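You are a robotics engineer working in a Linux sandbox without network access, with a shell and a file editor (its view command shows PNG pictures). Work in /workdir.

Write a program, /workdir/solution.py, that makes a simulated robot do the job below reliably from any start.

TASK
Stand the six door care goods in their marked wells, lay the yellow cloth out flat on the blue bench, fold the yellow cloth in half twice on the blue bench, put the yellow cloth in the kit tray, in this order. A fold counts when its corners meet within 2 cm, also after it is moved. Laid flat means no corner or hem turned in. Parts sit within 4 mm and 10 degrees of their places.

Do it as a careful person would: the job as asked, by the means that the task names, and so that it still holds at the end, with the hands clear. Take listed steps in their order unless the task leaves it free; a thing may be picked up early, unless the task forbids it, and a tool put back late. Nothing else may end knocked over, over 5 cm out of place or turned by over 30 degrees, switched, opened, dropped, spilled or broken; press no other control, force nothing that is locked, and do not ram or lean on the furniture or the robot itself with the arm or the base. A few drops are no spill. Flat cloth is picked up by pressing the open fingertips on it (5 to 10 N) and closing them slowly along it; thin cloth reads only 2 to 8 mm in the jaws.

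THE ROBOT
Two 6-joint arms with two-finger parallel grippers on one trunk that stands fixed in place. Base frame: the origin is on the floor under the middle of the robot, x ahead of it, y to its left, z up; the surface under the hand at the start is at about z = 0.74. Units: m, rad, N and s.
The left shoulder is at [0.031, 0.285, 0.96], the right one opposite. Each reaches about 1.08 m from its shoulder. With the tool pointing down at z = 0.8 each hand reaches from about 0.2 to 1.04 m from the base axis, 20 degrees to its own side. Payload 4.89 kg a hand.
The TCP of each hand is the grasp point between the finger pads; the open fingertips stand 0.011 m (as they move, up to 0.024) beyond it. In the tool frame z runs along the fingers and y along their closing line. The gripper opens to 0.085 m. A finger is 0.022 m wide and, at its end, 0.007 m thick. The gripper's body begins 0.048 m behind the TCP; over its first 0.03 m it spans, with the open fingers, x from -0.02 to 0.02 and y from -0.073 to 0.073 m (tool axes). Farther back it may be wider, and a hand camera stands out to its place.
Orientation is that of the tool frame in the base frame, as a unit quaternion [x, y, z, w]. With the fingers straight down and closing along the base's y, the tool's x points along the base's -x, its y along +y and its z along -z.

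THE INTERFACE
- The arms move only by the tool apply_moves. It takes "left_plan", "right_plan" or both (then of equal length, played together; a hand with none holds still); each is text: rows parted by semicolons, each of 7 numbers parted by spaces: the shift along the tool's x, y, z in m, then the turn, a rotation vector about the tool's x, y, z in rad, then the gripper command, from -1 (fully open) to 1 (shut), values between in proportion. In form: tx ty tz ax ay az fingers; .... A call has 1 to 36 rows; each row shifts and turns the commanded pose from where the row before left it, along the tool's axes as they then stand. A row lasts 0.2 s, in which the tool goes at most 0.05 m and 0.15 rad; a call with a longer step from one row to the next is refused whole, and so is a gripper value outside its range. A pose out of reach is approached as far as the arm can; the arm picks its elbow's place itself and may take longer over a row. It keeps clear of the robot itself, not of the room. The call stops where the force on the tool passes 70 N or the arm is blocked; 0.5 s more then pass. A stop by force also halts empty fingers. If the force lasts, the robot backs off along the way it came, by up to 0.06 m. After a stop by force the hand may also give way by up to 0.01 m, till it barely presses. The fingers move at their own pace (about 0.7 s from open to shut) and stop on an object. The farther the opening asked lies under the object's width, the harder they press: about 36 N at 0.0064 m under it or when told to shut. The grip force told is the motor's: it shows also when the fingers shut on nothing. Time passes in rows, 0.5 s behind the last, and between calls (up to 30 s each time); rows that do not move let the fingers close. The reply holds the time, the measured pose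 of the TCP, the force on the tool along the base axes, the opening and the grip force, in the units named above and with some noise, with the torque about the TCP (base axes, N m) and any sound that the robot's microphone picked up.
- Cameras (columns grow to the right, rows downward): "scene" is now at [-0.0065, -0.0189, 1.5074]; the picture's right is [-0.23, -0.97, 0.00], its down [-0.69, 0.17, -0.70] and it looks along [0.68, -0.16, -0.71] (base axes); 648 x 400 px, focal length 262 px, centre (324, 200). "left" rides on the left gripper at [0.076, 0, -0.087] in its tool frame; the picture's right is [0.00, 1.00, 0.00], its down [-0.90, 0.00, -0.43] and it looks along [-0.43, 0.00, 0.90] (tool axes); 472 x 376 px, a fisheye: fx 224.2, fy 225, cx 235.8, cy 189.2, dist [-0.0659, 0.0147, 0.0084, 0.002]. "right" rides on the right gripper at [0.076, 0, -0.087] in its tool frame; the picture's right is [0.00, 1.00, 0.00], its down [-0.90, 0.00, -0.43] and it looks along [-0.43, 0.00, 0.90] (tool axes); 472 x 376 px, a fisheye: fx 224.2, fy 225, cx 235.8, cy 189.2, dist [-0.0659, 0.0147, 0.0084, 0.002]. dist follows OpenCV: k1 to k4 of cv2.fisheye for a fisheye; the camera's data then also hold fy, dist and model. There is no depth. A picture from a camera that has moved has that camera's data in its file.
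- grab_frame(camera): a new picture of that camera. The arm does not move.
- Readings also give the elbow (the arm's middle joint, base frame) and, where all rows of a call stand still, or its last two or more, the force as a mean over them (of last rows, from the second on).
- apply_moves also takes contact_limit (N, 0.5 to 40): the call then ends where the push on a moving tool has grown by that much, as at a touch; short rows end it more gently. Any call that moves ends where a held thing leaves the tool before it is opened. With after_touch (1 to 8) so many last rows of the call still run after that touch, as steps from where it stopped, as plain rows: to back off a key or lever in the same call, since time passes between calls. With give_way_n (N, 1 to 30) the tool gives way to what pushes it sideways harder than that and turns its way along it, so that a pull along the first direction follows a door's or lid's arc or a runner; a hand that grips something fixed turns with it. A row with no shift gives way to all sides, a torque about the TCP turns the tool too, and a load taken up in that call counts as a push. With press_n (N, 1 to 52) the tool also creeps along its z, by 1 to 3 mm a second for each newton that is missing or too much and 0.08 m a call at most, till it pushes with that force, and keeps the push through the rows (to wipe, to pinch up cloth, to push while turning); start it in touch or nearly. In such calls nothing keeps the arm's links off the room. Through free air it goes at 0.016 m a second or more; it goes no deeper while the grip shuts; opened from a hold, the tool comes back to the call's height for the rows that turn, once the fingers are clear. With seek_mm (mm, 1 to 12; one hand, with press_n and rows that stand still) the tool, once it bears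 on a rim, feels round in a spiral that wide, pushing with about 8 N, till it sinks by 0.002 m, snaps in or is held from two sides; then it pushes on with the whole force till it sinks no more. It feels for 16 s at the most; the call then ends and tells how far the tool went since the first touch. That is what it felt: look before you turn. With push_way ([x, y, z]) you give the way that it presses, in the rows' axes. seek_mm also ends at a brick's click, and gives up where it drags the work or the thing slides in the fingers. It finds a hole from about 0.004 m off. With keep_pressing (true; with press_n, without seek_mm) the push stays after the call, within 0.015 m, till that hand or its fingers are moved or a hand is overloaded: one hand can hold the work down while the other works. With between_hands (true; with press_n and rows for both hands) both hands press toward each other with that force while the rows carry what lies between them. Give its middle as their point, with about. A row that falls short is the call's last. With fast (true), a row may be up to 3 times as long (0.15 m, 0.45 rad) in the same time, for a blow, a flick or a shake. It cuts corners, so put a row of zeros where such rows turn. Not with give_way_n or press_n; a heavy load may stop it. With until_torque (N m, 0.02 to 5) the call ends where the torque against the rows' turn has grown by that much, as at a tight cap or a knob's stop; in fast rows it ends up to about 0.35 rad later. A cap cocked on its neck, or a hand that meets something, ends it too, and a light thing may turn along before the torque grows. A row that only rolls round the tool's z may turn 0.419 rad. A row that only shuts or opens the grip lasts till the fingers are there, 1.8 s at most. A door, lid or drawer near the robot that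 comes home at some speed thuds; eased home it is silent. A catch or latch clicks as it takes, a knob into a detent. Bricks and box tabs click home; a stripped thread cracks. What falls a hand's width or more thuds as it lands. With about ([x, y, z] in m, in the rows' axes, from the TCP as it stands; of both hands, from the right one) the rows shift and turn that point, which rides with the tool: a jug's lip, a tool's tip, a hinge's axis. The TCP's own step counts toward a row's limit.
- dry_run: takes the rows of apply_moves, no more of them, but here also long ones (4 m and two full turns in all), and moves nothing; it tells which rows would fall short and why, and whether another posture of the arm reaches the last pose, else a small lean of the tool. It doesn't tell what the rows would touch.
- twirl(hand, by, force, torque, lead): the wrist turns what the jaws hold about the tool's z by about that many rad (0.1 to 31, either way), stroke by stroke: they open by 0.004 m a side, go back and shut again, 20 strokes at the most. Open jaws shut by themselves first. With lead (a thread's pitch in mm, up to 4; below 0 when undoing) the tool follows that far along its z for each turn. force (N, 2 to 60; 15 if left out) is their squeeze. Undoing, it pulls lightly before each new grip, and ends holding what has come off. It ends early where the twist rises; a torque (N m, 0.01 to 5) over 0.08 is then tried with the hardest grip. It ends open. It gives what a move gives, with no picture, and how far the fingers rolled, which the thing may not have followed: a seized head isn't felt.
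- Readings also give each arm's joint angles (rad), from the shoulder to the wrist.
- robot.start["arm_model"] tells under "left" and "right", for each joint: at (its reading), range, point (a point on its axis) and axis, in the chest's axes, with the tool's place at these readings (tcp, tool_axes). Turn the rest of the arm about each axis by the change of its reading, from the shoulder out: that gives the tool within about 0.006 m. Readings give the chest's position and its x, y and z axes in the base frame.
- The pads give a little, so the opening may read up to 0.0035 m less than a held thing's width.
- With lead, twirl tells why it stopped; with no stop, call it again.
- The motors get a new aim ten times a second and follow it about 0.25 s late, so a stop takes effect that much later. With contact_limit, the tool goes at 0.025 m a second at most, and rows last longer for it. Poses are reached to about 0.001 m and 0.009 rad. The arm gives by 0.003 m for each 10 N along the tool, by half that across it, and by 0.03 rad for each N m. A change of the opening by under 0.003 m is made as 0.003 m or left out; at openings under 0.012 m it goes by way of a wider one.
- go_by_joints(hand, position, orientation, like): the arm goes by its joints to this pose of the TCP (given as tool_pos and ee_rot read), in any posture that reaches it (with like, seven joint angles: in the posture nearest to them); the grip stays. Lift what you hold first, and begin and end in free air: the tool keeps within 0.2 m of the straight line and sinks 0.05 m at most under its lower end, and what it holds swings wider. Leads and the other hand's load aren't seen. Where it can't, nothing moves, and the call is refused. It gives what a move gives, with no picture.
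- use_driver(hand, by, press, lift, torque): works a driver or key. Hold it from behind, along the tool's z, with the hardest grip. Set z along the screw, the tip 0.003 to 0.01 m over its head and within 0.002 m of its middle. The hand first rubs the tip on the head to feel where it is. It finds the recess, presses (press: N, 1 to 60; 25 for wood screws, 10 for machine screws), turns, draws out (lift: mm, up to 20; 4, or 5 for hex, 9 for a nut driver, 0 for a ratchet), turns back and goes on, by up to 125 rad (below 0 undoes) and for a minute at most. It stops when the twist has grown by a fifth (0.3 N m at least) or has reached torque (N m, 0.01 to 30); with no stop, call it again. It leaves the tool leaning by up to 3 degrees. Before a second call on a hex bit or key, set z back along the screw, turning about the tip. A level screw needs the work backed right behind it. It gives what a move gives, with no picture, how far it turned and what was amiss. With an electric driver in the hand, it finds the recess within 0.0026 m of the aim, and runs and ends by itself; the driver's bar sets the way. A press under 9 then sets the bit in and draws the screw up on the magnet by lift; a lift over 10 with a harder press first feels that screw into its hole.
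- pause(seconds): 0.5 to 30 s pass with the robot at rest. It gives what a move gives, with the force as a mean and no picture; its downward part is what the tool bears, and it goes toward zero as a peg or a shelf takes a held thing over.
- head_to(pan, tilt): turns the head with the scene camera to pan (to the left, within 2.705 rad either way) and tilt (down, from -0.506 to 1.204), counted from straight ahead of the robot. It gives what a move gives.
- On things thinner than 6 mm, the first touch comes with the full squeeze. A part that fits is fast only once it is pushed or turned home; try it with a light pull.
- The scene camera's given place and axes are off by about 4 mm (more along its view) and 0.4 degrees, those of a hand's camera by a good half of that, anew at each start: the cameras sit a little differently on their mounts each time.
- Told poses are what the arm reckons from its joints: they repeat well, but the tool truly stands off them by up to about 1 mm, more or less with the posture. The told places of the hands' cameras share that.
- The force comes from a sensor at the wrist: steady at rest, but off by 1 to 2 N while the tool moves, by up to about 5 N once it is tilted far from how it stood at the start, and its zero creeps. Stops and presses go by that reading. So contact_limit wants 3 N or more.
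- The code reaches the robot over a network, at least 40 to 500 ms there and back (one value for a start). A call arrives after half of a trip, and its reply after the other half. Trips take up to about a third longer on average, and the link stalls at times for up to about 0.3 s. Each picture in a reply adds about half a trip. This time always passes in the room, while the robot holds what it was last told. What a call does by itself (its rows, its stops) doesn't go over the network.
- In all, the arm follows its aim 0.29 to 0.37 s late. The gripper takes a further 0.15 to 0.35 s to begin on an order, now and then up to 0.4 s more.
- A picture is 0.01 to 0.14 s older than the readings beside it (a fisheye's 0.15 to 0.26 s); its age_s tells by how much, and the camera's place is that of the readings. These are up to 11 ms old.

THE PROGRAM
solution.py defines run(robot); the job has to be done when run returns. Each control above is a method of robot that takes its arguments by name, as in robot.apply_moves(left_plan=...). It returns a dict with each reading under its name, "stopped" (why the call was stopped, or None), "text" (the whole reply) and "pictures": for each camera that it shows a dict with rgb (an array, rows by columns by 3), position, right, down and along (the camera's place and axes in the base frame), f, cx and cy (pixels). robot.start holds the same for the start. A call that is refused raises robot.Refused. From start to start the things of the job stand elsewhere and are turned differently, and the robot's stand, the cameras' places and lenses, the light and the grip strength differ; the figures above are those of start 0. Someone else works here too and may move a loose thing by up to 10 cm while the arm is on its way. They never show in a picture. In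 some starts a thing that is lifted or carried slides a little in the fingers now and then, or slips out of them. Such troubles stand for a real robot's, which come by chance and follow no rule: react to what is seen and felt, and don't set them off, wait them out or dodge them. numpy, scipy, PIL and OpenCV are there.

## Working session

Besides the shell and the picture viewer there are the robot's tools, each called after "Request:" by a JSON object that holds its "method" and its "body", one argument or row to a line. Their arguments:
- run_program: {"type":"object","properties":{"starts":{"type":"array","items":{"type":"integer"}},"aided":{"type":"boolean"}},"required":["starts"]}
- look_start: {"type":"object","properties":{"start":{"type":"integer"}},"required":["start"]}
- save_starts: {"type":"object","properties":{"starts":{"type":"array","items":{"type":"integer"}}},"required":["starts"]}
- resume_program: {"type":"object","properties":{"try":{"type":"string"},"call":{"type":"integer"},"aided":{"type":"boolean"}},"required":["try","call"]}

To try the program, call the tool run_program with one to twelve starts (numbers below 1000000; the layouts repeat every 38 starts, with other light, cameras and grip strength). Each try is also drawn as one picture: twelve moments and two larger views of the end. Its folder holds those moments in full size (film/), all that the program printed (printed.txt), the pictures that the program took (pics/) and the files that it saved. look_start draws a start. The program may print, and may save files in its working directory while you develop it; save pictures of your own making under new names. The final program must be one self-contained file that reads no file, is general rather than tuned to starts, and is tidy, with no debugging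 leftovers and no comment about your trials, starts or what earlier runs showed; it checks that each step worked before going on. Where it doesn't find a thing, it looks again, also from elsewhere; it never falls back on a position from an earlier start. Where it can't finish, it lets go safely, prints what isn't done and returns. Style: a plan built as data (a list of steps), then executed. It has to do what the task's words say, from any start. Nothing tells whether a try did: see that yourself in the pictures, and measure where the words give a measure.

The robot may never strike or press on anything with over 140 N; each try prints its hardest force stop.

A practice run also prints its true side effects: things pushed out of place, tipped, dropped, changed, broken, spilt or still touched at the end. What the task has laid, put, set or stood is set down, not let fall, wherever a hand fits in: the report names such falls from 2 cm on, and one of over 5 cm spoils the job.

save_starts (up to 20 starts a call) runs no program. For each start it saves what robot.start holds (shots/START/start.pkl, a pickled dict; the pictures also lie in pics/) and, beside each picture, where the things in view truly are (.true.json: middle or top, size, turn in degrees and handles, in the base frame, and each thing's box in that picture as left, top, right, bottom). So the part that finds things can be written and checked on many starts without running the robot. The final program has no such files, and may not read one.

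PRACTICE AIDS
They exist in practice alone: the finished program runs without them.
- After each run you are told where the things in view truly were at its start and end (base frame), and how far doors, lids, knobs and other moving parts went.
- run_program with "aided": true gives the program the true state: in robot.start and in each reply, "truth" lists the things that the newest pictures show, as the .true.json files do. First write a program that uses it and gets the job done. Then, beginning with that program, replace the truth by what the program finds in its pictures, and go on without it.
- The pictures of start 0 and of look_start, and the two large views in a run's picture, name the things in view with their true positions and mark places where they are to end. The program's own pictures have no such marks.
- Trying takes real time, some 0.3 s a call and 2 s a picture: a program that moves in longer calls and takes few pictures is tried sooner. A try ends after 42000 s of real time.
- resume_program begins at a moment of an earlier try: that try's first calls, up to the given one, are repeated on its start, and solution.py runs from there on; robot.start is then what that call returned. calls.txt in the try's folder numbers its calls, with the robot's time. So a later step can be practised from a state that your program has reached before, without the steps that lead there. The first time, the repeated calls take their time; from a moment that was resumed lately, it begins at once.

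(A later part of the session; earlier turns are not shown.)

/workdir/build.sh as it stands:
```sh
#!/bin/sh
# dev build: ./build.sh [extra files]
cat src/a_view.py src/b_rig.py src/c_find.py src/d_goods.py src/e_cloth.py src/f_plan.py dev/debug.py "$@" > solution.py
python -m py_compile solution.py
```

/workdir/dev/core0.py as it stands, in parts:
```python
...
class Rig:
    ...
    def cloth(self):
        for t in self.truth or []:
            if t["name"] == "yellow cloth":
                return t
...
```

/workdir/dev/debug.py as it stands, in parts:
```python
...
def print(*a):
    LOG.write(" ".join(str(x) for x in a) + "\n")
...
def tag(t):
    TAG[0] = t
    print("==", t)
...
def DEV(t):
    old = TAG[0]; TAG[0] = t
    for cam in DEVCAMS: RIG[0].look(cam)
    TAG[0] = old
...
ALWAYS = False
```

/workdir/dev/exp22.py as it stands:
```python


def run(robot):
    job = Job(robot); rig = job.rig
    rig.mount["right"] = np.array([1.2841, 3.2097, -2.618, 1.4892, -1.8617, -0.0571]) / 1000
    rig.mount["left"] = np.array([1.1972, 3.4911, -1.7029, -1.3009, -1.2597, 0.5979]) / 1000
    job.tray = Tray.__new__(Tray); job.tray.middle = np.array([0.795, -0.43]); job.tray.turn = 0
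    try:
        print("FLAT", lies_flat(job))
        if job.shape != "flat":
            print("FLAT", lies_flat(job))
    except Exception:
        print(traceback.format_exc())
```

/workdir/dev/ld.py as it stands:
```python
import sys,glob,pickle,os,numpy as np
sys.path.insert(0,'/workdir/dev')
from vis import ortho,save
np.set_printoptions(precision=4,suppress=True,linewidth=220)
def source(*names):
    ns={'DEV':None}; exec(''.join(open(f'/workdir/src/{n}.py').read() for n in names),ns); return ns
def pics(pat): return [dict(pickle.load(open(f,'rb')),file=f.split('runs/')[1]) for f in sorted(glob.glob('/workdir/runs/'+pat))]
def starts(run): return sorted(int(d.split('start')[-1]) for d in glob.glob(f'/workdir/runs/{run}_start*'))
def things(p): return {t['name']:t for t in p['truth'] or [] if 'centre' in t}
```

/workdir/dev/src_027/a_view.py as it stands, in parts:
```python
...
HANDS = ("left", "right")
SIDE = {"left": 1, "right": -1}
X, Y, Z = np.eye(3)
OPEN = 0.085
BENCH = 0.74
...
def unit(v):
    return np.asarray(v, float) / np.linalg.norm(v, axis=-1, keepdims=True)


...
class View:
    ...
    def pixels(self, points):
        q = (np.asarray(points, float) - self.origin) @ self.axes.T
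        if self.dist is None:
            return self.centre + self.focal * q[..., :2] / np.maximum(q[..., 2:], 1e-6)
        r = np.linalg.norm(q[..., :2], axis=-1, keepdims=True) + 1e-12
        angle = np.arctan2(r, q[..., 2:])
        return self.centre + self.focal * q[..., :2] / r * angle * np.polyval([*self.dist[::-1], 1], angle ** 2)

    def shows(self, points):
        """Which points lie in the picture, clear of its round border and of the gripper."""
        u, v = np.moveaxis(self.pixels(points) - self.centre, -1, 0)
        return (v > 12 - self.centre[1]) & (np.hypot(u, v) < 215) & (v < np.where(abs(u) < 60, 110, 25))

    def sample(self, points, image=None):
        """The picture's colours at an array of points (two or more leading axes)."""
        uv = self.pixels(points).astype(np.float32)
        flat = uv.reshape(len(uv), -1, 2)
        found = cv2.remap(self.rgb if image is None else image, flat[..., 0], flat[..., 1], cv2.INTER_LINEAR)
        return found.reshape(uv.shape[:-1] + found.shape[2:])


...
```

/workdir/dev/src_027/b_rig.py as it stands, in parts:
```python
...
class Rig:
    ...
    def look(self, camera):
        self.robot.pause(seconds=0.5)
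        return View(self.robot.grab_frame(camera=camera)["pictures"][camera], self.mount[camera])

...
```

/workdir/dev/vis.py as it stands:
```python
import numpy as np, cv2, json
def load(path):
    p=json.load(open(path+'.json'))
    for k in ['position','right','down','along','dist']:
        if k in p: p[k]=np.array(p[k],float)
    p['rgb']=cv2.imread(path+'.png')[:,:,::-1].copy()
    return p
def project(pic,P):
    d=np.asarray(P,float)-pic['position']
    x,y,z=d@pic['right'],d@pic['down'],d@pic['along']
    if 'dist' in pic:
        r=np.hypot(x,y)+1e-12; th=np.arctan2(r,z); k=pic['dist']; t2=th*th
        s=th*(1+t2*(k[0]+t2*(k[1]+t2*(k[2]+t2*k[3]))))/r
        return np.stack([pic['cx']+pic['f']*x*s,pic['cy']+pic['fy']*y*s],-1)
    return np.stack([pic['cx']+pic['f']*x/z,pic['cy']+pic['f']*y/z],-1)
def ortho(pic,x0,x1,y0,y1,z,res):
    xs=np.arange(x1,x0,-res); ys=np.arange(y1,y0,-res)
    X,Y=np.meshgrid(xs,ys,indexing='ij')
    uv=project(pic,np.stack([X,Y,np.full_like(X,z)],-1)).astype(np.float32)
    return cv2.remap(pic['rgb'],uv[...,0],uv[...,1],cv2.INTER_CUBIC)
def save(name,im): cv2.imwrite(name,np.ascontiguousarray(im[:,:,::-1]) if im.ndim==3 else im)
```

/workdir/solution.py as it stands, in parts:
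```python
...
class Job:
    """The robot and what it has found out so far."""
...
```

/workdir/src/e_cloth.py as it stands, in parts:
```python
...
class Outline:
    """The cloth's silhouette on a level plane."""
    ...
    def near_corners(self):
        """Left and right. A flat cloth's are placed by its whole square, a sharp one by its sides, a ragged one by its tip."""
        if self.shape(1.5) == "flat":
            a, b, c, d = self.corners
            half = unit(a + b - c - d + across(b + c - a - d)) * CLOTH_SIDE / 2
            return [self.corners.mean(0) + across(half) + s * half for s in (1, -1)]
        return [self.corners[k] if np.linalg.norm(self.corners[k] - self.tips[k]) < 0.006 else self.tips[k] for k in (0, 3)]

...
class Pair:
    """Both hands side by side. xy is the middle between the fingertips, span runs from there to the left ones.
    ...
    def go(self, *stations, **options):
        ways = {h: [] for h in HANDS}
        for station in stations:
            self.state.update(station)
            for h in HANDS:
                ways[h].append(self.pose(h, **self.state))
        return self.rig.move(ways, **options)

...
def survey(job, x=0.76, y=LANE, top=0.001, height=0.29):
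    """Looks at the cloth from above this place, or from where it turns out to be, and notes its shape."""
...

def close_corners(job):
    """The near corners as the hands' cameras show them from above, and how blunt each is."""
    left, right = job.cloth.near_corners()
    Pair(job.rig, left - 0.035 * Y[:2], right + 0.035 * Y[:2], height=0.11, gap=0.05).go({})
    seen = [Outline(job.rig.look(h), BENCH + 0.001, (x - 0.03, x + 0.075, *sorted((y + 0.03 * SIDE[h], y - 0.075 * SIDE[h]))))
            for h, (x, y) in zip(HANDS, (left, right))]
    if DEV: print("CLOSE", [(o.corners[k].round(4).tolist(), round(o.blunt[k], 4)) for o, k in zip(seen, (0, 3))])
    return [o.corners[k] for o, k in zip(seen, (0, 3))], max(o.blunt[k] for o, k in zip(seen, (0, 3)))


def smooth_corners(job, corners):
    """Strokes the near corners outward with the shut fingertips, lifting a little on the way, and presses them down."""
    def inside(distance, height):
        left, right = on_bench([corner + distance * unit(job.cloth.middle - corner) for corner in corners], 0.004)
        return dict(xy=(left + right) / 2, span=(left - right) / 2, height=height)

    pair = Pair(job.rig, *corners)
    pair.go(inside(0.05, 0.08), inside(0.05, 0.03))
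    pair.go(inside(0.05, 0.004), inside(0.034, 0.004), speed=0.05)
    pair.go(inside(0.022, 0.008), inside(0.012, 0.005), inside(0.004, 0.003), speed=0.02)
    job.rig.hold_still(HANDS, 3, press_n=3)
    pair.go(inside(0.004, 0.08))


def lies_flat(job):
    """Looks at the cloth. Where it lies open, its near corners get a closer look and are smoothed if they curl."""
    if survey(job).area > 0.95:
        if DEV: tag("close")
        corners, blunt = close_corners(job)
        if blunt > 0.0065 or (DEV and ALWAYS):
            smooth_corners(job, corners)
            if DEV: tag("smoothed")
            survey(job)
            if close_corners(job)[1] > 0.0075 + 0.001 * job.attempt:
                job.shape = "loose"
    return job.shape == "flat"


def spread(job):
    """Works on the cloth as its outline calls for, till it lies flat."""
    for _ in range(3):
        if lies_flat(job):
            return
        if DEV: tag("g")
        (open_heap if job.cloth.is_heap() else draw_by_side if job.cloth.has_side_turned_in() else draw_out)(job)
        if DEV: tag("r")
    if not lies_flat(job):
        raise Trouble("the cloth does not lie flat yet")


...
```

View /workdir/pics/m.png

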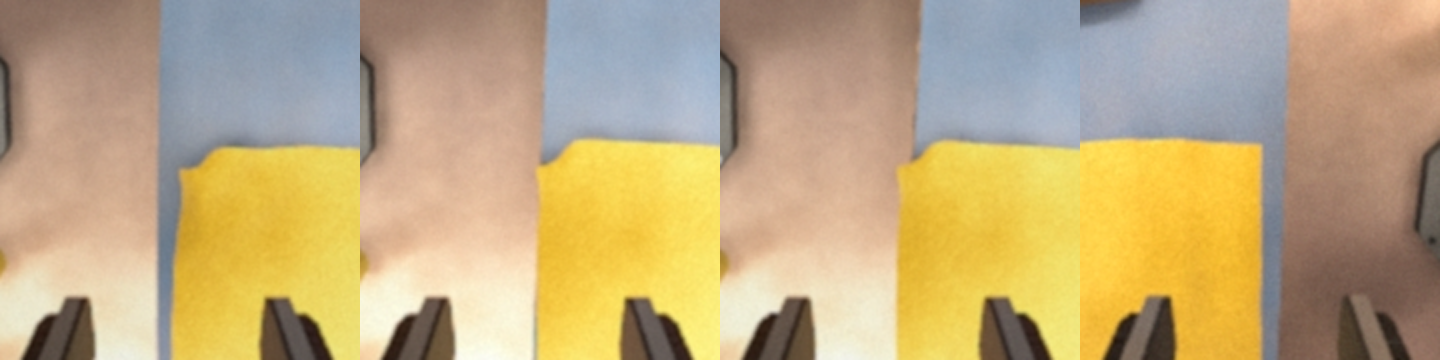

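```bash
cd /workdir; python - <<'E'
p='src/e_cloth.py'; s=open(p).read()
a=s.index('def close_corners'); b=s.index('def spread(job)')
s=s[:a]+'''def close_corners(job):
    """Looks at the near corners from straight above. Gives where they begin and how much the blunter one lacks."""
    left, right = job.cloth.near_corners()
    Pair(job.rig, left - 0.035 * Y[:2], right + 0.035 * Y[:2], height=0.11, gap=0.05).go({})
    ends, lacks = [], []
    for hand, k, (x, y) in zip(HANDS, (0, 3), (left, right)):
        window = x - 0.03, x + 0.075, *sorted((y + 0.03 * SIDE[hand], y - 0.075 * SIDE[hand]))
        part = Outline(job.rig.look(hand), BENCH + 0.001, window)
        ends.append(part.corners[k] + part.blunt[k] * unit(job.cloth.middle - part.corners[k]))
        lacks.append(part.blunt[k])
    if DEV: print("CLOSE", np.round(ends, 4).tolist(), np.round(lacks, 4))
    return ends, max(lacks)


def smooth_corners(job, ends):
    """Strokes the near corners outward, just clear of the cloth; a rise on the way turns a flap up and over."""
    def inside(distance, height):
        left, right = (end + distance * unit(job.cloth.middle - end) for end in ends)
        return dict(xy=(left + right) / 2, span=(left - right) / 2, height=height)

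    pair = Pair(job.rig, *ends)
    pair.go(inside(0.04, 0.08), inside(0.04, 0.03))
    pair.go(inside(0.04, 0.0035), speed=0.05)
    pair.go(inside(0.016, 0.0035), speed=0.03)
    if DEV: DEV("s1")
    pair.go(inside(0.008, 0.01), speed=0.015)
    if DEV: DEV("s2")
    pair.go(inside(0, 0.006), inside(-0.012, 0.003), speed=0.015)
    if DEV: DEV("s3")
    pair.go(inside(-0.012, 0.08))


def lies_flat(job):
    """Looks at the cloth. Where it lies open, its near corners get a closer look and are smoothed if they curl."""
    if survey(job).area > 0.95:
        if DEV: tag("close")
        ends, lack = close_corners(job)
        if lack > 0.005 or (DEV and ALWAYS):
            smooth_corners(job, ends)
            if DEV: tag("smoothed")
            survey(job)
            if close_corners(job)[1] > 0.007 + 0.001 * job.attempt:
                job.shape = "loose"
    return job.shape == "flat"


'''+s[b:]
open(p,'w').write(s)
E
sed -i 's/^def run(robot):/DEVCAMS = ["left"]\ndef run(robot):/' dev/exp22.py; ./build.sh dev/exp22.py
```

```text
(no output)
```

Request:
{"method": "resume_program", "body": {
  "try": "027_start48",
  "call": 440,
  "aided": true
}}

```text
start 48: the program ran to its end; ended at 976 s after 56 calls; force stops 0; side effects: none; picture: runs/030_start48/film.png
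truly, at the start (base frame, m): white wax stick middle [0.806, 0.315, 0.767], turned 145.0 degrees; beige wax stick middle [0.769, 0.24, 0.767], turned -91.0 degrees; red wax stick middle [0.794, 0.16, 0.767], turned -28.0 degrees; brown wax stick middle [0.762, 0.352, 0.767], turned 165.0 degrees; door oil bottle middle [0.703, 0.177, 0.78], turned -31.0 degrees; green wax tin middle [0.731, 0.41, 0.757], turned 13.0 degrees; yellow cloth middle [0.808, -0.048, 0.755], its own corners [[0.723, 0.003, 0.741], [0.705, -0.078, 0.751], [0.885, -0.07, 0.741], [0.923, 0.024, 0.741]], 31% lying open; blue bench top [0.84, -0.08, 0.74], turned -90.0 degrees; kit tray top [0.762, -0.33, 0.746], turned -90.0 degrees; kit tray middle [0.795, -0.33, 0.755], turned -90.0 degrees; care kit leaflet middle [0.987, 0.3, 0.873], turned -90.0 degrees
truly, at the end (base frame, m): white wax stick middle [0.9, -0.335, 0.773], turned 149.0 degrees; red wax stick middle [0.9, -0.396, 0.773], turned -24.0 degrees; brown wax stick middle [0.9, -0.427, 0.773], turned 170.0 degrees; door oil bottle middle [0.9, -0.465, 0.786], turned -29.0 degrees; yellow cloth middle [0.733, -0.081, 0.741], its own corners [[0.876, 0.07, 0.741], [0.593, 0.045, 0.744], [0.593, -0.231, 0.741], [0.886, -0.224, 0.745]], 100% lying open; blue bench top [0.84, -0.08, 0.74], turned -90.0 degrees; kit tray top [0.762, -0.429, 0.746], turned -90.0 degrees; kit tray middle [0.795, -0.429, 0.755], turned -90.0 degrees
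```

```bash
cd /workdir; export OMP_NUM_THREADS=1; grep -E "^(==|CLOTH|CLOSE|FLAT|Trace|  t=)" runs/030_start48/log.txt | uniq | cut -c1-170 | head -50
```

```text
  t=901.4 l [0.6002 0.1794 0.9594] e0.9 w=0.0504 g=0.1 F=[1.2, 0.2, 0.8] r [ 0.7606 -0.0905  1.0297] e0.8 w=0.0853 g=0.0 F=[0.4, -1.2, -0.1]   (5s)
CLOTH look [[0.893, 0.056, 0.741], [0.612, 0.032, 0.748], [0.602, -0.238, 0.741], [0.896, -0.239, 0.745]] 0.749 1.0
== close
  t=906.0 l [0.5998 0.0159 0.8696] e0.4 w=0.0504 g=0.0 F=[1.1, 1.1, 0.5] r [ 0.6052 -0.2055  0.87  ] e0.7 w=0.0499 g=0.0 F=[0.1, -0.7, 0.4]   (3s)
CLOTH close [[0.893, 0.056, 0.741], [0.612, 0.032, 0.748], [0.602, -0.238, 0.741], [0.896, -0.239, 0.745]] 0.749 1.0
CLOSE [[0.6103, 0.0374], [0.6035, -0.2357]] [0.0078 0.0009]
  t=911.5 l [0.6395 0.0099 0.7941] e0.2 w=0.0000 g=31.6 F=[0.7, -0.4, 1.7] r [ 0.6317 -0.2079  0.7935] e0.7 w=0.0000 g=34.6 F=[0.6, -0.9, -0.2]   (3s)
  t=913.3 l [0.6393 0.0101 0.7678] e0.3 w=0.0000 g=31.5 F=[1.0, 0.0, 0.3] r [ 0.6319 -0.2079  0.7678] e0.4 w=0.0000 g=34.5 F=[0.5, -1.0, 0.0]   (5s)
  t=915.2 l [0.6221 0.0275 0.7671] e1.1 w=0.0000 g=30.5 F=[1.5, 0.1, 0.1] r [ 0.615  -0.2242  0.7678] e0.4 w=0.0000 g=34.4 F=[0.8, -0.8, -0.2]   (10s)
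CLOTH s1 [[0.887, 0.061, 0.741], [0.604, 0.04, 0.746], [0.601, -0.237, 0.741], [0.892, -0.233, 0.745]] 0.746 1.0
  t=919.0 l [0.6162 0.0316 0.7743] e0.5 w=0.0000 g=31.3 F=[0.6, -0.9, 0.3] r [ 0.6095 -0.2299  0.7741] e0.4 w=0.0000 g=34.5 F=[0.3, -0.9, -0.2]   (11s)
CLOTH s2 [[0.883, 0.065, 0.741], [0.601, 0.041, 0.748], [0.598, -0.234, 0.741], [0.889, -0.229, 0.745]] 0.748 1.0
  t=923.7 l [0.6023 0.0458 0.7666] e0.9 w=0.0000 g=31.4 F=[1.4, 0.3, 0.8] r [ 0.5946 -0.2445  0.7664] e0.8 w=0.0000 g=34.7 F=[0.6, -0.7, -0.2]   (19s)
CLOTH s3 [[0.881, 0.066, 0.741], [0.597, 0.045, 0.741], [0.597, -0.233, 0.741], [0.888, -0.228, 0.745]] 0.747 1.0
  t=927.0 l [0.6008 0.046  0.8438] e0.8 w=0.0000 g=32.1 F=[0.7, -0.4, 0.4] r [ 0.595  -0.2445  0.8448] e0.9 w=0.0000 g=34.6 F=[0.3, -0.7, 0.1]   (11s)
== smoothed
  t=929.7 l [0.5997 0.1803 0.9595] e0.7 w=0.0504 g=0.0 F=[0.4, 0.7, -0.2] r [ 0.7595 -0.089   1.0298] e1.1 w=0.0853 g=0.1 F=[0.4, -1.3, -0.3]   (4s)
CLOTH smoothed [[0.881, 0.066, 0.741], [0.598, 0.043, 0.745], [0.597, -0.233, 0.741], [0.888, -0.228, 0.745]] 0.746 0.99
  t=934.3 l [0.589  0.0112 0.8708] e1.2 w=0.0504 g=0.0 F=[0.6, 0.1, 1.0] r [ 0.5998 -0.2012  0.8702] e0.5 w=0.0497 g=0.0 F=[0.4, -0.3, 0.2]   (6s)
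CLOTH smoothed [[0.881, 0.066, 0.741], [0.598, 0.043, 0.745], [0.597, -0.233, 0.741], [0.888, -0.228, 0.745]] 0.746 0.99
CLOSE [[0.5951, 0.0482], [0.5986, -0.231]] [0.0103 0.0006]
FLAT False
  t=940.2 l [0.599  0.1808 0.9601] e1.3 w=0.0504 g=0.2 F=[0.5, 0.1, 0.5] r [ 0.7598 -0.0896  1.0292] e0.9 w=0.0853 g=0.0 F=[0.1, -1.1, 0.0]   (4s)
CLOTH smoothed [[0.881, 0.066, 0.741], [0.598, 0.043, 0.745], [0.597, -0.233, 0.741], [0.888, -0.228, 0.745]] 0.746 0.99
== close
  t=944.5 l [0.5877 0.0118 0.8702] e0.4 w=0.0504 g=0.1 F=[0.4, 1.1, 0.6] r [ 0.5982 -0.1941  0.8709] e1.2 w=0.0504 g=0.0 F=[0.4, -0.7, -0.1]   (5s)
CLOTH close [[0.881, 0.066, 0.741], [0.598, 0.043, 0.745], [0.597, -0.233, 0.741], [0.888, -0.228, 0.745]] 0.746 0.99
CLOSE [[0.596, 0.049], [0.5991, -0.2311]] [0.0095 0.0007]
  t=950.0 l [0.6252 0.0216 0.7941] e0.3 w=0.0000 g=33.7 F=[0.9, 0.3, 0.4] r [ 0.6267 -0.2018  0.7934] e0.7 w=0.0000 g=30.1 F=[0.2, -0.9, -0.1]   (5s)
  t=951.8 l [0.6258 0.0216 0.7674] e0.5 w=0.0000 g=33.9 F=[0.5, -0.1, 0.3] r [ 0.6265 -0.202   0.7674] e0.1 w=0.0000 g=29.8 F=[0.2, -0.6, 0.4]   (8s)
  t=953.9 l [0.6075 0.0386 0.7675] e0.5 w=0.0000 g=34.1 F=[0.4, 0.8, 0.5] r [ 0.6099 -0.219   0.7678] e0.5 w=0.0000 g=30.3 F=[0.7, -0.8, -0.3]   (15s)
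CLOTH s1 [[0.877, 0.07, 0.741], [0.594, 0.045, 0.743], [0.593, -0.231, 0.741], [0.886, -0.224, 0.745]] 0.745 1.0
  t=957.6 l [0.6019 0.0432 0.7736] e0.6 w=0.0000 g=33.6 F=[1.3, 0.4, -0.4] r [ 0.6053 -0.2259  0.7738] e1.0 w=0.0000 g=29.8 F=[0.4, -0.7, -0.3]   (13s)
CLOTH s2 [[0.877, 0.07, 0.741], [0.594, 0.045, 0.744], [0.593, -0.231, 0.741], [0.886, -0.224, 0.745]] 0.745 1.0
  t=962.5 l [0.587  0.057  0.7672] e0.3 w=0.0000 g=33.8 F=[1.0, -0.1, 0.2] r [ 0.5899 -0.2393  0.7668] e1.1 w=0.0000 g=30.4 F=[0.4, -0.6, -0.3]   (21s)
CLOTH s3 [[0.876, 0.07, 0.741], [0.592, 0.047, 0.742], [0.593, -0.231, 0.741], [0.886, -0.224, 0.745]] 0.745 1.0
  t=965.8 l [0.587  0.0573 0.8435] e0.6 w=0.0000 g=33.2 F=[1.1, 1.2, 0.8] r [ 0.5912 -0.2395  0.8444] e0.6 w=0.0000 g=29.9 F=[0.5, -1.2, -0.4]   (7s)
== smoothed
  t=968.3 l [0.6005 0.1798 0.9602] e0.6 w=0.0499 g=0.0 F=[0.2, 0.6, 1.0] r [ 0.76   -0.0893  1.0294] e0.9 w=0.0853 g=0.0 F=[0.3, -1.0, -0.1]   (4s)
CLOTH smoothed [[0.876, 0.07, 0.741], [0.593, 0.045, 0.744], [0.593, -0.231, 0.741], [0.886, -0.224, 0.745]] 0.745 1.0
  t=972.6 l [0.5826 0.0251 0.8701] e0.4 w=0.0499 g=0.1 F=[-0.2, 1.0, 0.1] r [ 0.5939 -0.1968  0.8698] e0.4 w=0.0499 g=0.0 F=[0.6, -0.8, 0.0]   (5s)
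CLOTH smoothed [[0.876, 0.07, 0.741], [0.593, 0.045, 0.744], [0.593, -0.231, 0.741], [0.886, -0.224, 0.745]] 0.745 1.0
CLOSE [[0.5919, 0.051], [0.5957, -0.2292]] [0.0097 0.0007]
FLAT False
```

```bash
cd /workdir; cat > dev/exp23.py <<'E'


def run(robot):
    job = Job(robot); rig = job.rig
    rig.mount["right"] = np.array([1.2841, 3.2097, -2.618, 1.4892, -1.8617, -0.0571]) / 1000
    rig.mount["left"] = np.array([1.1972, 3.4911, -1.7029, -1.3009, -1.2597, 0.5979]) / 1000
    try:
        pair = Pair(rig, (0.58, 0.04), (0.58, -0.23), gap=OPEN)
        pair.go({})
        for n, (x, h, lean, s) in enumerate(((0.60, 0.04, 0.6, 0.135), (0.575, 0.012, 1.15, 0.135), (0.575, -0.002, 1.4, 0.13))):
            pair.go(dict(xy=(x - 0.02, -0.095), height=h + 0.03, lean=lean), dict(xy=(x - 0.01 * n, -0.095), height=h, span=s * Y[:2]))
            tag(f"low{n}"); rig.look("left")
        pair.go(dict(xy=(0.53, -0.095), height=0.08), dict(height=0.13, lean=0.0))
    except Exception:
        print(traceback.format_exc())
E
./build.sh dev/exp23.py
```

```text
(no output)
```

Request:
{"method": "resume_program", "body": {
  "try": "027_start48",
  "call": 440,
  "aided": true
}}

```text
start 48: the program ran to its end; ended at 911 s after 8 calls; force stops 0; side effects: none; picture: runs/031_start48/film.png
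truly, at the start (base frame, m): white wax stick middle [0.806, 0.315, 0.767], turned 145.0 degrees; beige wax stick middle [0.769, 0.24, 0.767], turned -91.0 degrees; red wax stick middle [0.794, 0.16, 0.767], turned -28.0 degrees; brown wax stick middle [0.762, 0.352, 0.767], turned 165.0 degrees; door oil bottle middle [0.703, 0.177, 0.78], turned -31.0 degrees; green wax tin middle [0.731, 0.41, 0.757], turned 13.0 degrees; yellow cloth middle [0.808, -0.048, 0.755], its own corners [[0.723, 0.003, 0.741], [0.705, -0.078, 0.751], [0.885, -0.07, 0.741], [0.923, 0.024, 0.741]], 31% lying open; blue bench top [0.84, -0.08, 0.74], turned -90.0 degrees; kit tray top [0.762, -0.33, 0.746], turned -90.0 degrees; kit tray middle [0.795, -0.33, 0.755], turned -90.0 degrees; care kit leaflet middle [0.987, 0.3, 0.873], turned -90.0 degrees
truly, at the end (base frame, m): white wax stick middle [0.9, -0.335, 0.773], turned 149.0 degrees; beige wax stick middle [0.9, -0.365, 0.773], turned -86.0 degrees; red wax stick middle [0.9, -0.396, 0.773], turned -24.0 degrees; brown wax stick middle [0.9, -0.427, 0.773], turned 170.0 degrees; door oil bottle middle [0.9, -0.465, 0.786], turned -29.0 degrees; green wax tin middle [0.9, -0.511, 0.763], turned 11.0 degrees; yellow cloth middle [0.747, -0.093, 0.741], its own corners [[0.893, 0.056, 0.741], [0.612, 0.032, 0.748], [0.602, -0.238, 0.741], [0.896, -0.239, 0.745]], 100% lying open; blue bench top [0.84, -0.08, 0.74], turned -90.0 degrees; kit tray middle [0.795, -0.429, 0.755], turned -90.0 degrees
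```

```bash
cd /workdir; export OMP_NUM_THREADS=1; cut -c1-170 runs/031_start48/log.txt | grep -v THING; python - <<'E'
import sys; sys.path.insert(0,'dev')
from ld import *
import cv2
n=source('a_view'); ims=[]
for p in pics('031_start48/d*.pkl'):
    v=n['View'](p,p['mount']); c=np.array(things(p)['yellow cloth']['own_corners'][1]); u=v.pixels(c); 
    M=np.float32([[5,0,240-5*u[0]],[0,5,240-5*u[1]]]); im=cv2.warpAffine(p['rgb'][...,:3][...,::-1].copy(),M,(480,480),flags=cv2.INTER_CUBIC); cv2.circle(im,(240,240),3,(0,0,255),-1); ims.append(im)
cv2.imwrite('pics/m.png',np.hstack(ims))
E
```

```text
  t=901.3 l [0.58   0.0389 0.8803] e1.3 w=0.0848 g=0.1 F=[0.7, 0.5, 0.7] r [ 0.5795 -0.2287  0.8808] e1.4 w=0.0848 g=0.0 F=[0.6, -1.0, -0.2]   (5s)
  t=903.6 l [0.5936 0.0404 0.7891] e0.4 w=0.0848 g=0.1 F=[-1.1, 2.8, -1.3] r [ 0.5942 -0.2302  0.7891] e0.5 w=0.0848 g=0.0 F=[0.8, -0.9, 2.3]   (5s)
== low0
CLOTH low0 [[0.893, 0.056, 0.741], [0.612, 0.032, 0.748], [0.602, -0.238, 0.741], [0.896, -0.239, 0.745]] 0.749 1.0
  t=907.5 l [0.5552 0.0396 0.7566] e0.5 w=0.0848 g=0.1 F=[-1.9, 5.8, -0.9] r [ 0.5545 -0.2304  0.7568] e0.7 w=0.0848 g=0.2 F=[3.4, -1.4, 4.9]   (9s)
== low1
CLOTH low1 [[0.893, 0.056, 0.741], [0.612, 0.032, 0.748], [0.602, -0.238, 0.741], [0.896, -0.239, 0.745]] 0.749 1.0
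  t=910.7 l [0.5445 0.0399 0.7695] e30.0 w=0.0848 g=0.1 F=[-2.2, 6.7, -2.3] r [ 0.5506 -0.2294  0.7634] e24.8 w=0.0848 g=0.0 F=[3.8, -1.9, 4.9]  {'right hand out of reach
Traceback (most recent call last):
  File "solution.py", line 1391, in run
    pair.go(dict(xy=(x - 0.02, -0.095), height=h + 0.03, lean=lean), dict(xy=(x - 0.01 * n, -0.095), height=h, span=s * Y[:2]))
    ~~~~~~~^^^^^^^^^^^^^^^^^^^^^^^^^^^^^^^^^^^^^^^^^^^^^^^^^^^^^^^^^^^^^^^^^^^^^^^^^^^^^^^^^^^^^^^^^^^^^^^^^^^^^^^^^^^^^^^^^^^^
  File "solution.py", line 917, in go
    return self.rig.move(ways, **options)
           ~~~~~~~~~~~~~^^^^^^^^^^^^^^^^^
  File "solution.py", line 161, in move
    if not self.play({h: track + track[-1:] * (not options) for h, track in part.items()}, options):
           ~~~~~~~~~^^^^^^^^^^^^^^^^^^^^^^^^^^^^^^^^^^^^^^^^^^^^^^^^^^^^^^^^^^^^^^^^^^^^^^^^^^^^^^^
  File "solution.py", line 1318, in play
    return _play(self, tracks, options)
  File "solution.py", line 185, in play
    raise Trouble(stopped or "a hand fell short of its aim")
<run_path>.Trouble: a hand fell short of its aim
```

View /workdir/pics/m.png

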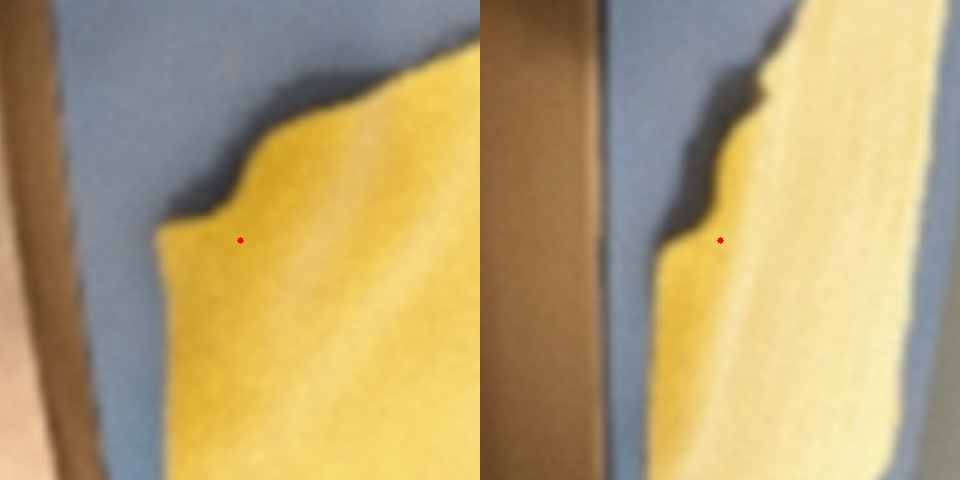

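```bash
cd /workdir; export OMP_NUM_THREADS=1; for s in 48 51; do grep -E "^(==|CLOTH|BELOW|BITE|fold|turn)" runs/027_start$s/log.txt | sed -n '/== gf1/,$p' | uniq | cut -c1-150 | grep -v "^=="; done; cat dev/vec.py
```

```text
CLOTH gdrag [[0.573, 0.053, 0.734], [0.854, 0.036, 0.742], [0.867, -0.241, 0.741], [0.573, -0.243, 0.732]] 0.75 1.0
BITE 0.011859412086189224 0.5868594120861892
CLOTH gbit [[0.574, 0.051, 0.756], [0.854, 0.036, 0.742], [0.867, -0.241, 0.741], [0.574, -0.241, 0.756]] 0.757 1.0
CLOTH gf1 [[0.64, 0.054, 0.807], [0.614, 0.04, 0.747], [0.6, -0.237, 0.741], [0.64, -0.238, 0.81]] 0.81 0.51
BELOW [0.605 0.04 ] due [0.604 0.056]
CLOTH gf1 [[0.64, 0.054, 0.807], [0.614, 0.04, 0.747], [0.6, -0.237, 0.741], [0.64, -0.238, 0.81]] 0.81 0.51
BELOW [ 0.601 -0.235] due [ 0.604 -0.236]
CLOTH fold1 [[0.596, 0.049, 0.746], [0.614, 0.036, 0.746], [0.594, -0.24, 0.741], [0.596, -0.245, 0.741]] 0.754 0.5
CLOTH gdrag [[0.568, 0.048, 0.735], [0.586, 0.036, 0.74], [0.571, -0.239, 0.73], [0.573, -0.245, 0.732]] 0.754 0.5
BITE 0.011859412086189224 0.5868594120861892
CLOTH gbit [[0.568, 0.046, 0.759], [0.587, 0.035, 0.75], [0.571, -0.238, 0.758], [0.572, -0.243, 0.758]] 0.759 0.5
CLOTH fold1t [[0.6, -0.128, 0.75], [0.614, -0.114, 0.745], [0.891, -0.129, 0.741], [0.894, -0.125, 0.741]] 0.75 0.52
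CLOTH gdrag [[0.571, -0.128, 0.743], [0.585, -0.114, 0.741], [0.864, -0.13, 0.741], [0.867, -0.125, 0.741]] 0.75 0.52
BITE 0.010458886232299609 0.5844588862322996
CLOTH gbit [[0.573, -0.127, 0.756], [0.588, -0.113, 0.748], [0.864, -0.13, 0.741], [0.867, -0.125, 0.741]] 0.758 0.52
fold the cloth in half again: a hand has missed the cloth or a layer of it
CLOTH fold [[0.571, -0.128, 0.743], [0.585, -0.114, 0.741], [0.864, -0.13, 0.741], [0.867, -0.125, 0.741]] 0.75 0.52
CLOTH gback [[0.607, -0.129, 0.75], [0.621, -0.115, 0.745], [0.901, -0.13, 0.741], [0.904, -0.125, 0.741]] 0.75 0.52
CLOTH gdrag [[0.57, -0.129, 0.742], [0.585, -0.114, 0.741], [0.865, -0.129, 0.741], [0.868, -0.124, 0.741]] 0.749 0.52
BITE 0.013458886232299608 0.5844588862322996
CLOTH gbit [[0.573, -0.128, 0.756], [0.588, -0.114, 0.748], [0.865, -0.129, 0.741], [0.867, -0.124, 0.741]] 0.757 0.52
CLOTH gf2 [[0.643, -0.13, 0.807], [0.657, -0.115, 0.799], [0.606, -0.139, 0.742], [0.605, -0.139, 0.742]] 0.81 0.26
BELOW [0.601  0.0057] due [0.604  0.0197]
CLOTH gf2 [[0.643, -0.13, 0.807], [0.657, -0.115, 0.799], [0.606, -0.139, 0.742], [0.605, -0.139, 0.742]] 0.81 0.26
BELOW [ 0.606 -0.136] due [ 0.604 -0.127]
CLOTH fold2 [[0.606, -0.143, 0.753], [0.619, -0.127, 0.747], [0.606, -0.139, 0.742], [0.605, -0.14, 0.741]] 0.753 0.27
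CLOTH back [[0.606, -0.143, 0.753], [0.619, -0.127, 0.747], [0.606, -0.139, 0.742], [0.605, -0.14, 0.741]] 0.753 0.27
CLOTH gdrag [[0.57, -0.14, 0.748], [0.586, -0.126, 0.744], [0.574, -0.137, 0.736], [0.574, -0.138, 0.734]] 0.752 0.27
BITE 0.013458886232299612 0.5844588862322996
CLOTH gbit [[0.573, -0.139, 0.757], [0.588, -0.125, 0.749], [0.576, -0.137, 0.754], [0.576, -0.137, 0.754]] 0.761 0.26
CLOTH gslid [[0.697, -0.403, 0.769], [0.706, -0.391, 0.753], [0.688, -0.402, 0.748], [0.687, -0.403, 0.747]] 0.769 0.26
CLOTH end [[0.691, -0.405, 0.76], [0.706, -0.391, 0.753], [0.688, -0.402, 0.748], [0.687, -0.403, 0.747]] 0.761 0.26
CLOTH final [[0.691, -0.405, 0.76], [0.706, -0.391, 0.753], [0.688, -0.402, 0.748], [0.687, -0.403, 0.747]] 0.761 0.26
CLOTH gdrag [[0.573, 0.06, 0.728], [0.578, -0.217, 0.749], [0.868, -0.232, 0.741], [0.865, 0.061, 0.741]] 0.749 0.99
BITE 0.011859412086189224 0.5868594120861892
CLOTH gbit [[0.573, 0.059, 0.757], [0.587, -0.214, 0.75], [0.868, -0.232, 0.741], [0.865, 0.061, 0.741]] 0.757 0.99
CLOTH gf1 [[0.641, 0.053, 0.808], [0.654, -0.22, 0.801], [0.6, -0.24, 0.743], [0.603, 0.055, 0.741]] 0.808 0.52
BELOW [0.604 0.052] due [0.604 0.056]
CLOTH gf1 [[0.641, 0.053, 0.808], [0.654, -0.22, 0.8], [0.6, -0.24, 0.743], [0.603, 0.055, 0.741]] 0.808 0.52
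BELOW [ 0.603 -0.238] due [ 0.604 -0.236]
CLOTH fold1 [[0.598, 0.054, 0.741], [0.612, -0.224, 0.751], [0.6, -0.24, 0.742], [0.603, 0.054, 0.741]] 0.751 0.53
CLOTH gdrag [[0.572, 0.053, 0.731], [0.579, -0.226, 0.748], [0.573, -0.24, 0.732], [0.577, 0.054, 0.733]] 0.748 0.5
BITE 0.011859412086189224 0.5868594120861892
CLOTH gbit [[0.572, 0.053, 0.758], [0.587, -0.223, 0.751], [0.574, -0.239, 0.756], [0.577, 0.053, 0.755]] 0.758 0.5
CLOTH fold1t [[0.593, -0.123, 0.742], [0.873, -0.115, 0.749], [0.89, -0.128, 0.742], [0.594, -0.121, 0.741]] 0.749 0.53
CLOTH gdrag [[0.569, -0.123, 0.735], [0.849, -0.115, 0.749], [0.867, -0.128, 0.742], [0.571, -0.121, 0.735]] 0.749 0.52
BITE 0.010458886232299609 0.5844588862322996
CLOTH gbit [[0.571, -0.122, 0.756], [0.849, -0.115, 0.749], [0.867, -0.128, 0.742], [0.573, -0.12, 0.755]] 0.757 0.51
CLOTH gf2 [[0.642, -0.126, 0.807], [0.609, -0.136, 0.741], [0.61, -0.14, 0.741], [0.643, -0.124, 0.806]] 0.812 0.27
BELOW [0.603  0.0019] due [0.604  0.0199]
CLOTH gf2 [[0.642, -0.126, 0.807], [0.609, -0.136, 0.741], [0.61, -0.14, 0.741], [0.643, -0.124, 0.806]] 0.812 0.27
BELOW [ 0.611  -0.1387] due [ 0.604  -0.1277]
CLOTH fold2 [[0.608, -0.146, 0.743], [0.608, -0.136, 0.74], [0.609, -0.14, 0.741], [0.608, -0.142, 0.742]] 0.754 0.27
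CLOTH back [[0.608, -0.146, 0.743], [0.608, -0.136, 0.74], [0.609, -0.14, 0.741], [0.608, -0.142, 0.742]] 0.754 0.27
CLOTH gdrag [[0.57, -0.144, 0.739], [0.577, -0.132, 0.728], [0.571, -0.138, 0.736], [0.569, -0.14, 0.738]] 0.754 0.27
BITE 0.013458886232299612 0.5844588862322996
CLOTH gbit [[0.572, -0.143, 0.756], [0.574, -0.133, 0.753], [0.573, -0.137, 0.754], [0.571, -0.139, 0.755]] 0.761 0.26
CLOTH gslid [[0.692, -0.407, 0.75], [0.69, -0.399, 0.746], [0.69, -0.401, 0.748], [0.692, -0.404, 0.748]] 0.761 0.27
CLOTH end [[0.692, -0.407, 0.75], [0.69, -0.399, 0.746], [0.69, -0.401, 0.748], [0.692, -0.404, 0.748]] 0.761 0.27
CLOTH final [[0.692, -0.407, 0.75], [0.69, -0.399, 0.746], [0.69, -0.401, 0.748], [0.692, -0.404, 0.748]] 0.761 0.27
import sys,glob,re,numpy as np
# vec.py RUN : corner offsets (mm) between layers, per stage
np.set_printoptions(precision=0,suppress=True,linewidth=250)
for d in sorted(glob.glob(f'/workdir/runs/{sys.argv[1]}_start*'),key=lambda d:int(d.split('start')[-1])):
    out=[]; top=None; last=None
    for l in open(d+'/log.txt'):
        m=re.match(r'CLOTH (\S+) (\[\[.*\]\]) (\S+) (\S+)',l)
        if not m: continue
        t=m[1]; K=np.array(eval(m[2]))*1000; f=lambda v:'%3.0f,%3.0f'%(v[0],v[1])
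        if t=='gf1':
            top=sorted(np.argsort(-K[:,2])[:2],key=lambda i:-K[i,1]); bot=sorted(set(range(4))-set(top),key=lambda i:-K[i,1])
        if t=='gf2': top2=np.argsort(-K[:,2])[:2]; bot2=np.argsort(-K[:,2])[2:]
        if top is None: continue
        if t in('fold1','fold1t'): out.append(f"{t} L{f(K[top[0]]-K[bot[0]])} R{f(K[top[1]]-K[bot[1]])}")
        if t in('fold2','end'): out.append(f"{t} T-B{f(K[top2].mean(0)-K[bot2].mean(0))} ={max(np.linalg.norm(a-b) for a in K for b in K):2.0f}")
    print(d.split('start')[-1].rjust(3),' | '.join(out))
```

```bash
cd /workdir; export OMP_NUM_THREADS=1; python dev/vec.py 027; python dev/vec.py 024 | cut -c1-70; for s in 40 42 44 46 47 48 49 50 51 53 57; do grep -A1 -E "^CLOTH (fold1|fold1t|fold2|end) " runs/027_start$s/log.txt | grep OUTLINE | python -c "
import sys,re,numpy as np
o=[]
for l in sys.stdin:
    a=[np.array(x.split(),float)*1000 for x in re.findall(r'(?:len|blunt|waves) \[([^\]]*)\]',l)]
    o.append('L%s b%.0f w%.0f'%(','.join('%.0f'%v for v in a[0]),a[1].max(),a[2].max()))
print($s,' | '.join(o))"; done
```

```text
 40 fold1 L -2, -6 R  4,  3 | fold1t L  4,  1 R -6,  5 | fold2 T-B  2, -6 =10 | end T-B  4, -6 =10
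 42 fold1 L -4, -4 R  5,  5 | fold1t L  3, -1 R -8,  6 | fold2 T-B -1, -2 = 6 | end T-B  2, -1 = 6
 44 fold1 L 11, -4 R -2,  0 | fold1t L  0, 15 R -4,  1 | fold2 T-B -4,  0 =11 | end T-B  0,  0 =10
 46 fold1 L -3, -3 R  3,  5 | fold1t L  1,  0 R -7,  3 | fold2 T-B -2, -2 = 7 | end T-B  0, -2 = 6
 47 fold1 L  0, -1 R  1,  2 | fold1t L  0,  5 R -4,  4 | fold2 T-B -2, -0 = 5 | end T-B  1, -0 = 4
 48 fold1 L-18, 13 R  2, -5 | fold1t L-14,-14 R  3,  4 | fold2 T-B  7,  4 =21 | end T-B 11,  4 =23
 49 fold1 L -2, -1 R  2, -2 | fold1t L  0,  7 R -1,  2 | fold2 T-B  0, -2 = 5 | end T-B  2, -2 = 5
 50 fold1 L  0, -7 R  7,  2 | fold1t L  4,  4 R -4,  9 | fold2 T-B  4, -4 = 9 | end T-B  6, -4 =10
 51 fold1 L -5,  0 R 12, 16 | fold1t L -1, -2 R-17, 13 | fold2 T-B -0, -6 =10 | end T-B  2, -6 = 9
 52 
 53 fold1 L  3, -2 R  3,  7 | fold1t L  0, 10 R -8,  7 | fold2 T-B -6,  2 =16 | end T-B -2,  1 =12
 57 fold1 L  2, -3 R  3, 10 | fold1t L  0,  4 R-11,  4 | fold2 T-B -4, -2 = 8 | end T-B -1, -3 = 7
  0 fold1 L -3, -6 R  0,  4
  1 fold1 L  8,  0 R  3,  3
  3 fold1 L  0, -4 R  5,  4
  5 fold1 L  2, -6 R  3,  6
  7 fold1 L  4, -3 R  4,  7 | fold1t L  2,  6 R -9,  5 | fold2 T-B  0,
 16 fold1 L -1,  0 R  1,  2
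 17 fold1 L  0,  0 R  4,  5
 18 fold1 L  3, -3 R  0,  1
 21 fold1 L -4, -1 R  1,  3
 23 fold1 L  0, -3 R  3,  6
 28 fold1 L -4, -4 R  1,  3
 33 fold1 L  0, -1 R -1, -1
40 L147,296,145,295 b4 w1 | L296,148,291,148 b3 w3 | L151,147,148,152 b4 w5 | L145,142,142,149 b5 w7
42 L146,294,144,293 b4 w1 | L295,147,291,146 b4 w2 | L150,148,148,144 b3 w4 | L141,143,142,143 b3 w6
44 L146,297,146,292 b4 w2 | L298,147,292,150 b3 w2 | L151,146,149,150 b4 w3 | L146,142,142,147 b3 w4
46 L146,293,144,293 b4 w1 | L295,146,291,147 b4 w1 | L149,148,151,146 b4 w5 | L144,144,144,145 b3 w7
47 L146,296,144,291 b3 w1 | L296,147,290,146 b3 w3 | L150,146,150,146 b2 w4 | L142,144,143,142 b2 w5
48 L148,296,144,298 b4 w5 | L298,146,294,147 b5 w5 | L150,147,149,148 b3 w2 | L144,145,141,145 b2 w3
49 L145,295,145,291 b2 w1 | L297,148,294,146 b3 w2 | L151,146,148,148 b2 w4 | L142,143,143,146 b2 w7
50 L146,296,146,296 b5 w1 | L297,149,292,148 b3 w4 | L150,146,144,153 b3 w4 | L144,143,140,149 b4 w5
51 L147,294,146,294 b3 w1 | L296,146,292,148 b3 w1 | L152,147,150,150 b4 w4 | L146,143,142,147 b4 w6
53 L146,297,145,292 b4 w3 | L300,151,291,147 b4 w4 | L151,150,151,147 b6 w2 | L147,144,147,145 b4 w2
57 L145,294,145,295 b3 w8 | L294,146,291,147 b4 w2 | L130,91,101,196 b25 w48 | L148,143,145,146 b3 w6
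```

```bash
cd /workdir; export OMP_NUM_THREADS=1; python - <<'E'
import sys; sys.path.insert(0,'dev')
from ld import *
import cv2
n=source('a_view','b_rig','c_find','d_goods','e_cloth'); ims=[]
P=pics('027_start57/d*_fold2_*.pkl')+pics('027_start57/d*_fold1_*.pkl')
for p in P:
    v=n['View'](p,p['mount']); pts=n['grid'](.55,.85,-.26,.10,.744,.001); rgb=v.sample(pts); m=n['is_yellow'](cv2.GaussianBlur(rgb,(0,0),1))
    o=n['Outline'](v,.744); im=np.clip(rgb,0,255).astype(np.uint8)[...,::-1].copy()
    for x,y in o.rim: 
        if .55<x<.849 and -.26<y<.099: im[int(round((x-.55)*1000)),int(round((y+.26)*1000))]=(0,0,255)
    raw=cv2.resize(p['rgb'][...,:3][...,::-1],(376,300))
    ims.append(np.hstack([raw,im[::-1,::-1][:300],np.dstack([m[::-1,::-1][:300]*np.uint8(255)]*3)]))
    print(np.percentile(p['rgb'][...,:3][150:200,200:270].reshape(-1,3),[5,50,95],axis=0), rgb[100,200])
cv2.imwrite('pics/m.png',np.vstack(ims))
E
```

```text
[[150.  142.   99. ]
 [196.  188.5 139. ]
 [255.  250.  211. ]] [180.87   181.1261 113.8277]
[[253. 231. 102.]
 [255. 246. 125.]
 [255. 254. 143.]] [165.6847 161.6555  73.5692]
```

View /workdir/pics/m.png

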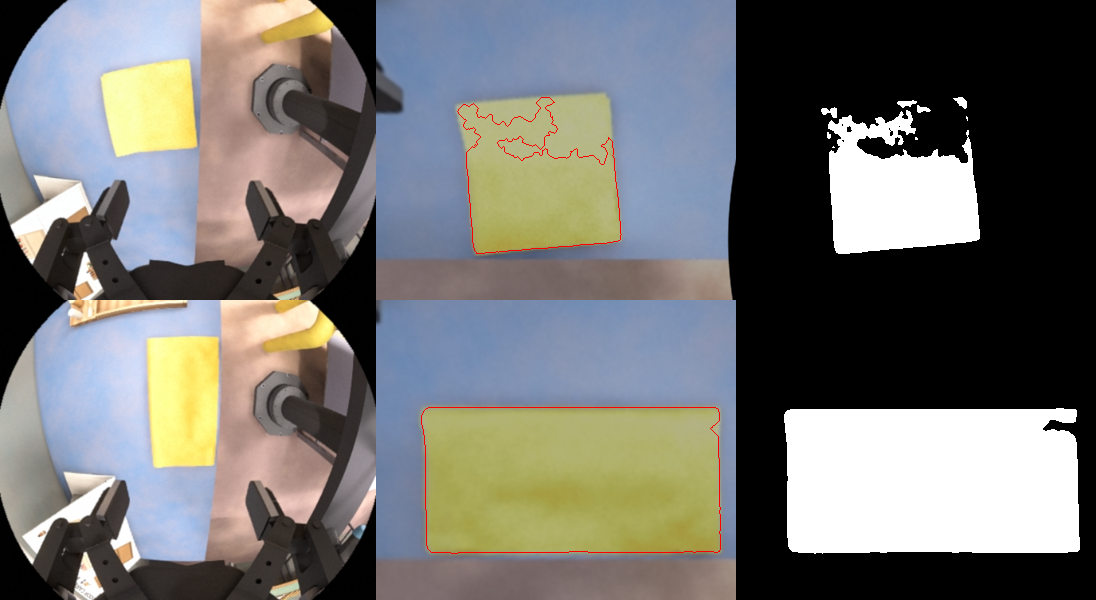

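```bash
cd /workdir; export OMP_NUM_THREADS=1; cat > dev/expo.py <<'E'
import sys,json; sys.path.insert(0,'/workdir/dev')
from ld import *
n=source('a_view','b_rig','c_find')
def stats(p,mid,z):
    v=n['View'](p); raw=p['rgb'][...,:3].astype(np.float32)
    b=v.sample(n['grid'](.62,1.06,-.62,.46,.74,.005),raw).reshape(-1,3); b=b[(b[:,2]>1.08*b[:,0])&(b[:,2]>60)]
    pts=n['near'](mid,.03,.002,z); ok=v.shows(pts)
    if ok.mean()<.5: return None
    c=v.sample(pts,raw)[ok]; y=n['is_yellow'](v.sample(pts))[ok].mean()
    return np.median(b,0),np.median(c,0),np.percentile(c[:,2],97),y
R=[]
for s in range(38):
    st=pickle.load(open(f'/workdir/shots/{s}/start.pkl','rb'))
    T=json.load(open(glob.glob(f'/workdir/shots/{s}/pics/*scene.true.json')[0])); T=T if isinstance(T,list) else T['things']
    c=[t for t in T if t['name']=='yellow cloth'][0]['centre']
    for h in ('left','right'):
        r=stats(st['pictures'][h],c,.765)
        if r: R.append((r[0][2],f'shot{s}',h,r))
for run in ('024','027'):
  for s in starts(run):
    for h in ('left','right'):
        P=pics(f'{run}_start{s}/d*_gf1_{h}.pkl' if h=='left' else f'{run}_start{s}/d*_fold[12]_right.pkl')
        for p in P[-1:]:
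            if 'yellow cloth' not in things(p): continue
            r=stats(p,(.645,.0) if h=='left' else things(p)['yellow cloth']['centre'],.742)
            if r: R.append((r[0][2],f'{run}_{s}',h,r))
R.sort(key=lambda r:-r[0])
for r in R[:14]+R[-4:]+[r for r in R[14:-4] if r[3][3]<.9]: print(r[1],r[2],*[np.round(x,2) for x in r[3]])
print(len(R),np.percentile([r[0] for r in R],[5,25,50,75,95]))
E
python dev/expo.py
```

```text
shot18 left [222.41 254.35 254.53] [252.18 242.92 114.14] 234.79 0.81
shot33 left [184.69 205.26 236.23] [253.47 233.63 142.68] 202.11 0.58
024_21 right [157.89 183.19 232.84] [254.55 253.66  99.57] 116.25 1.0
027_57 right [170.07 187.   221.37] [252.68 251.61 154.27] 177.91 0.85
shot4 left [163.15 180.12 206.94] [211.08 165.77  59.65] 152.14 0.94
shot6 left [164.65 178.46 205.13] [226.35 177.69  65.91] 177.04 0.88
shot23 left [150.95 171.   200.9 ] [191.81 152.55  49.54] 120.26 0.98
027_53 right [144.71 168.43 199.59] [254.62 245.64  92.51] 108.73 1.0
024_7 right [136.01 157.17 193.73] [254.06 227.02  93.95] 111.03 1.0
027_44 right [139.06 159.59 191.94] [245.1  232.97 111.56] 134.14 1.0
shot14 right [137.21 161.8  190.91] [196.15 163.11  61.03] 116.5 0.97
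shot2 right [148.84 166.23 190.65] [250.4  200.55  71.74] 108.63 1.0
027_51 right [137.56 154.37 189.96] [243.26 226.09 109.78] 126.02 1.0
027_46 right [153.55 164.43 187.86] [254.33 234.98  95.89] 114.37 1.0
024_5 right [113.87 126.92 148.09] [226.16 193.26  71.94] 79.49 1.0
024_3 right [100.   118.   147.44] [208.   171.79  49.33] 59.23 1.0
shot32 right [111.17 121.77 144.84] [177.42 132.75  43.44] 87.88 1.0
024_28 right [105.16 116.21 139.29] [219.3  168.53  42.7 ] 47.07 1.0
38 [147.0495 159.1964 173.9058 191.6797 233.3521]
```

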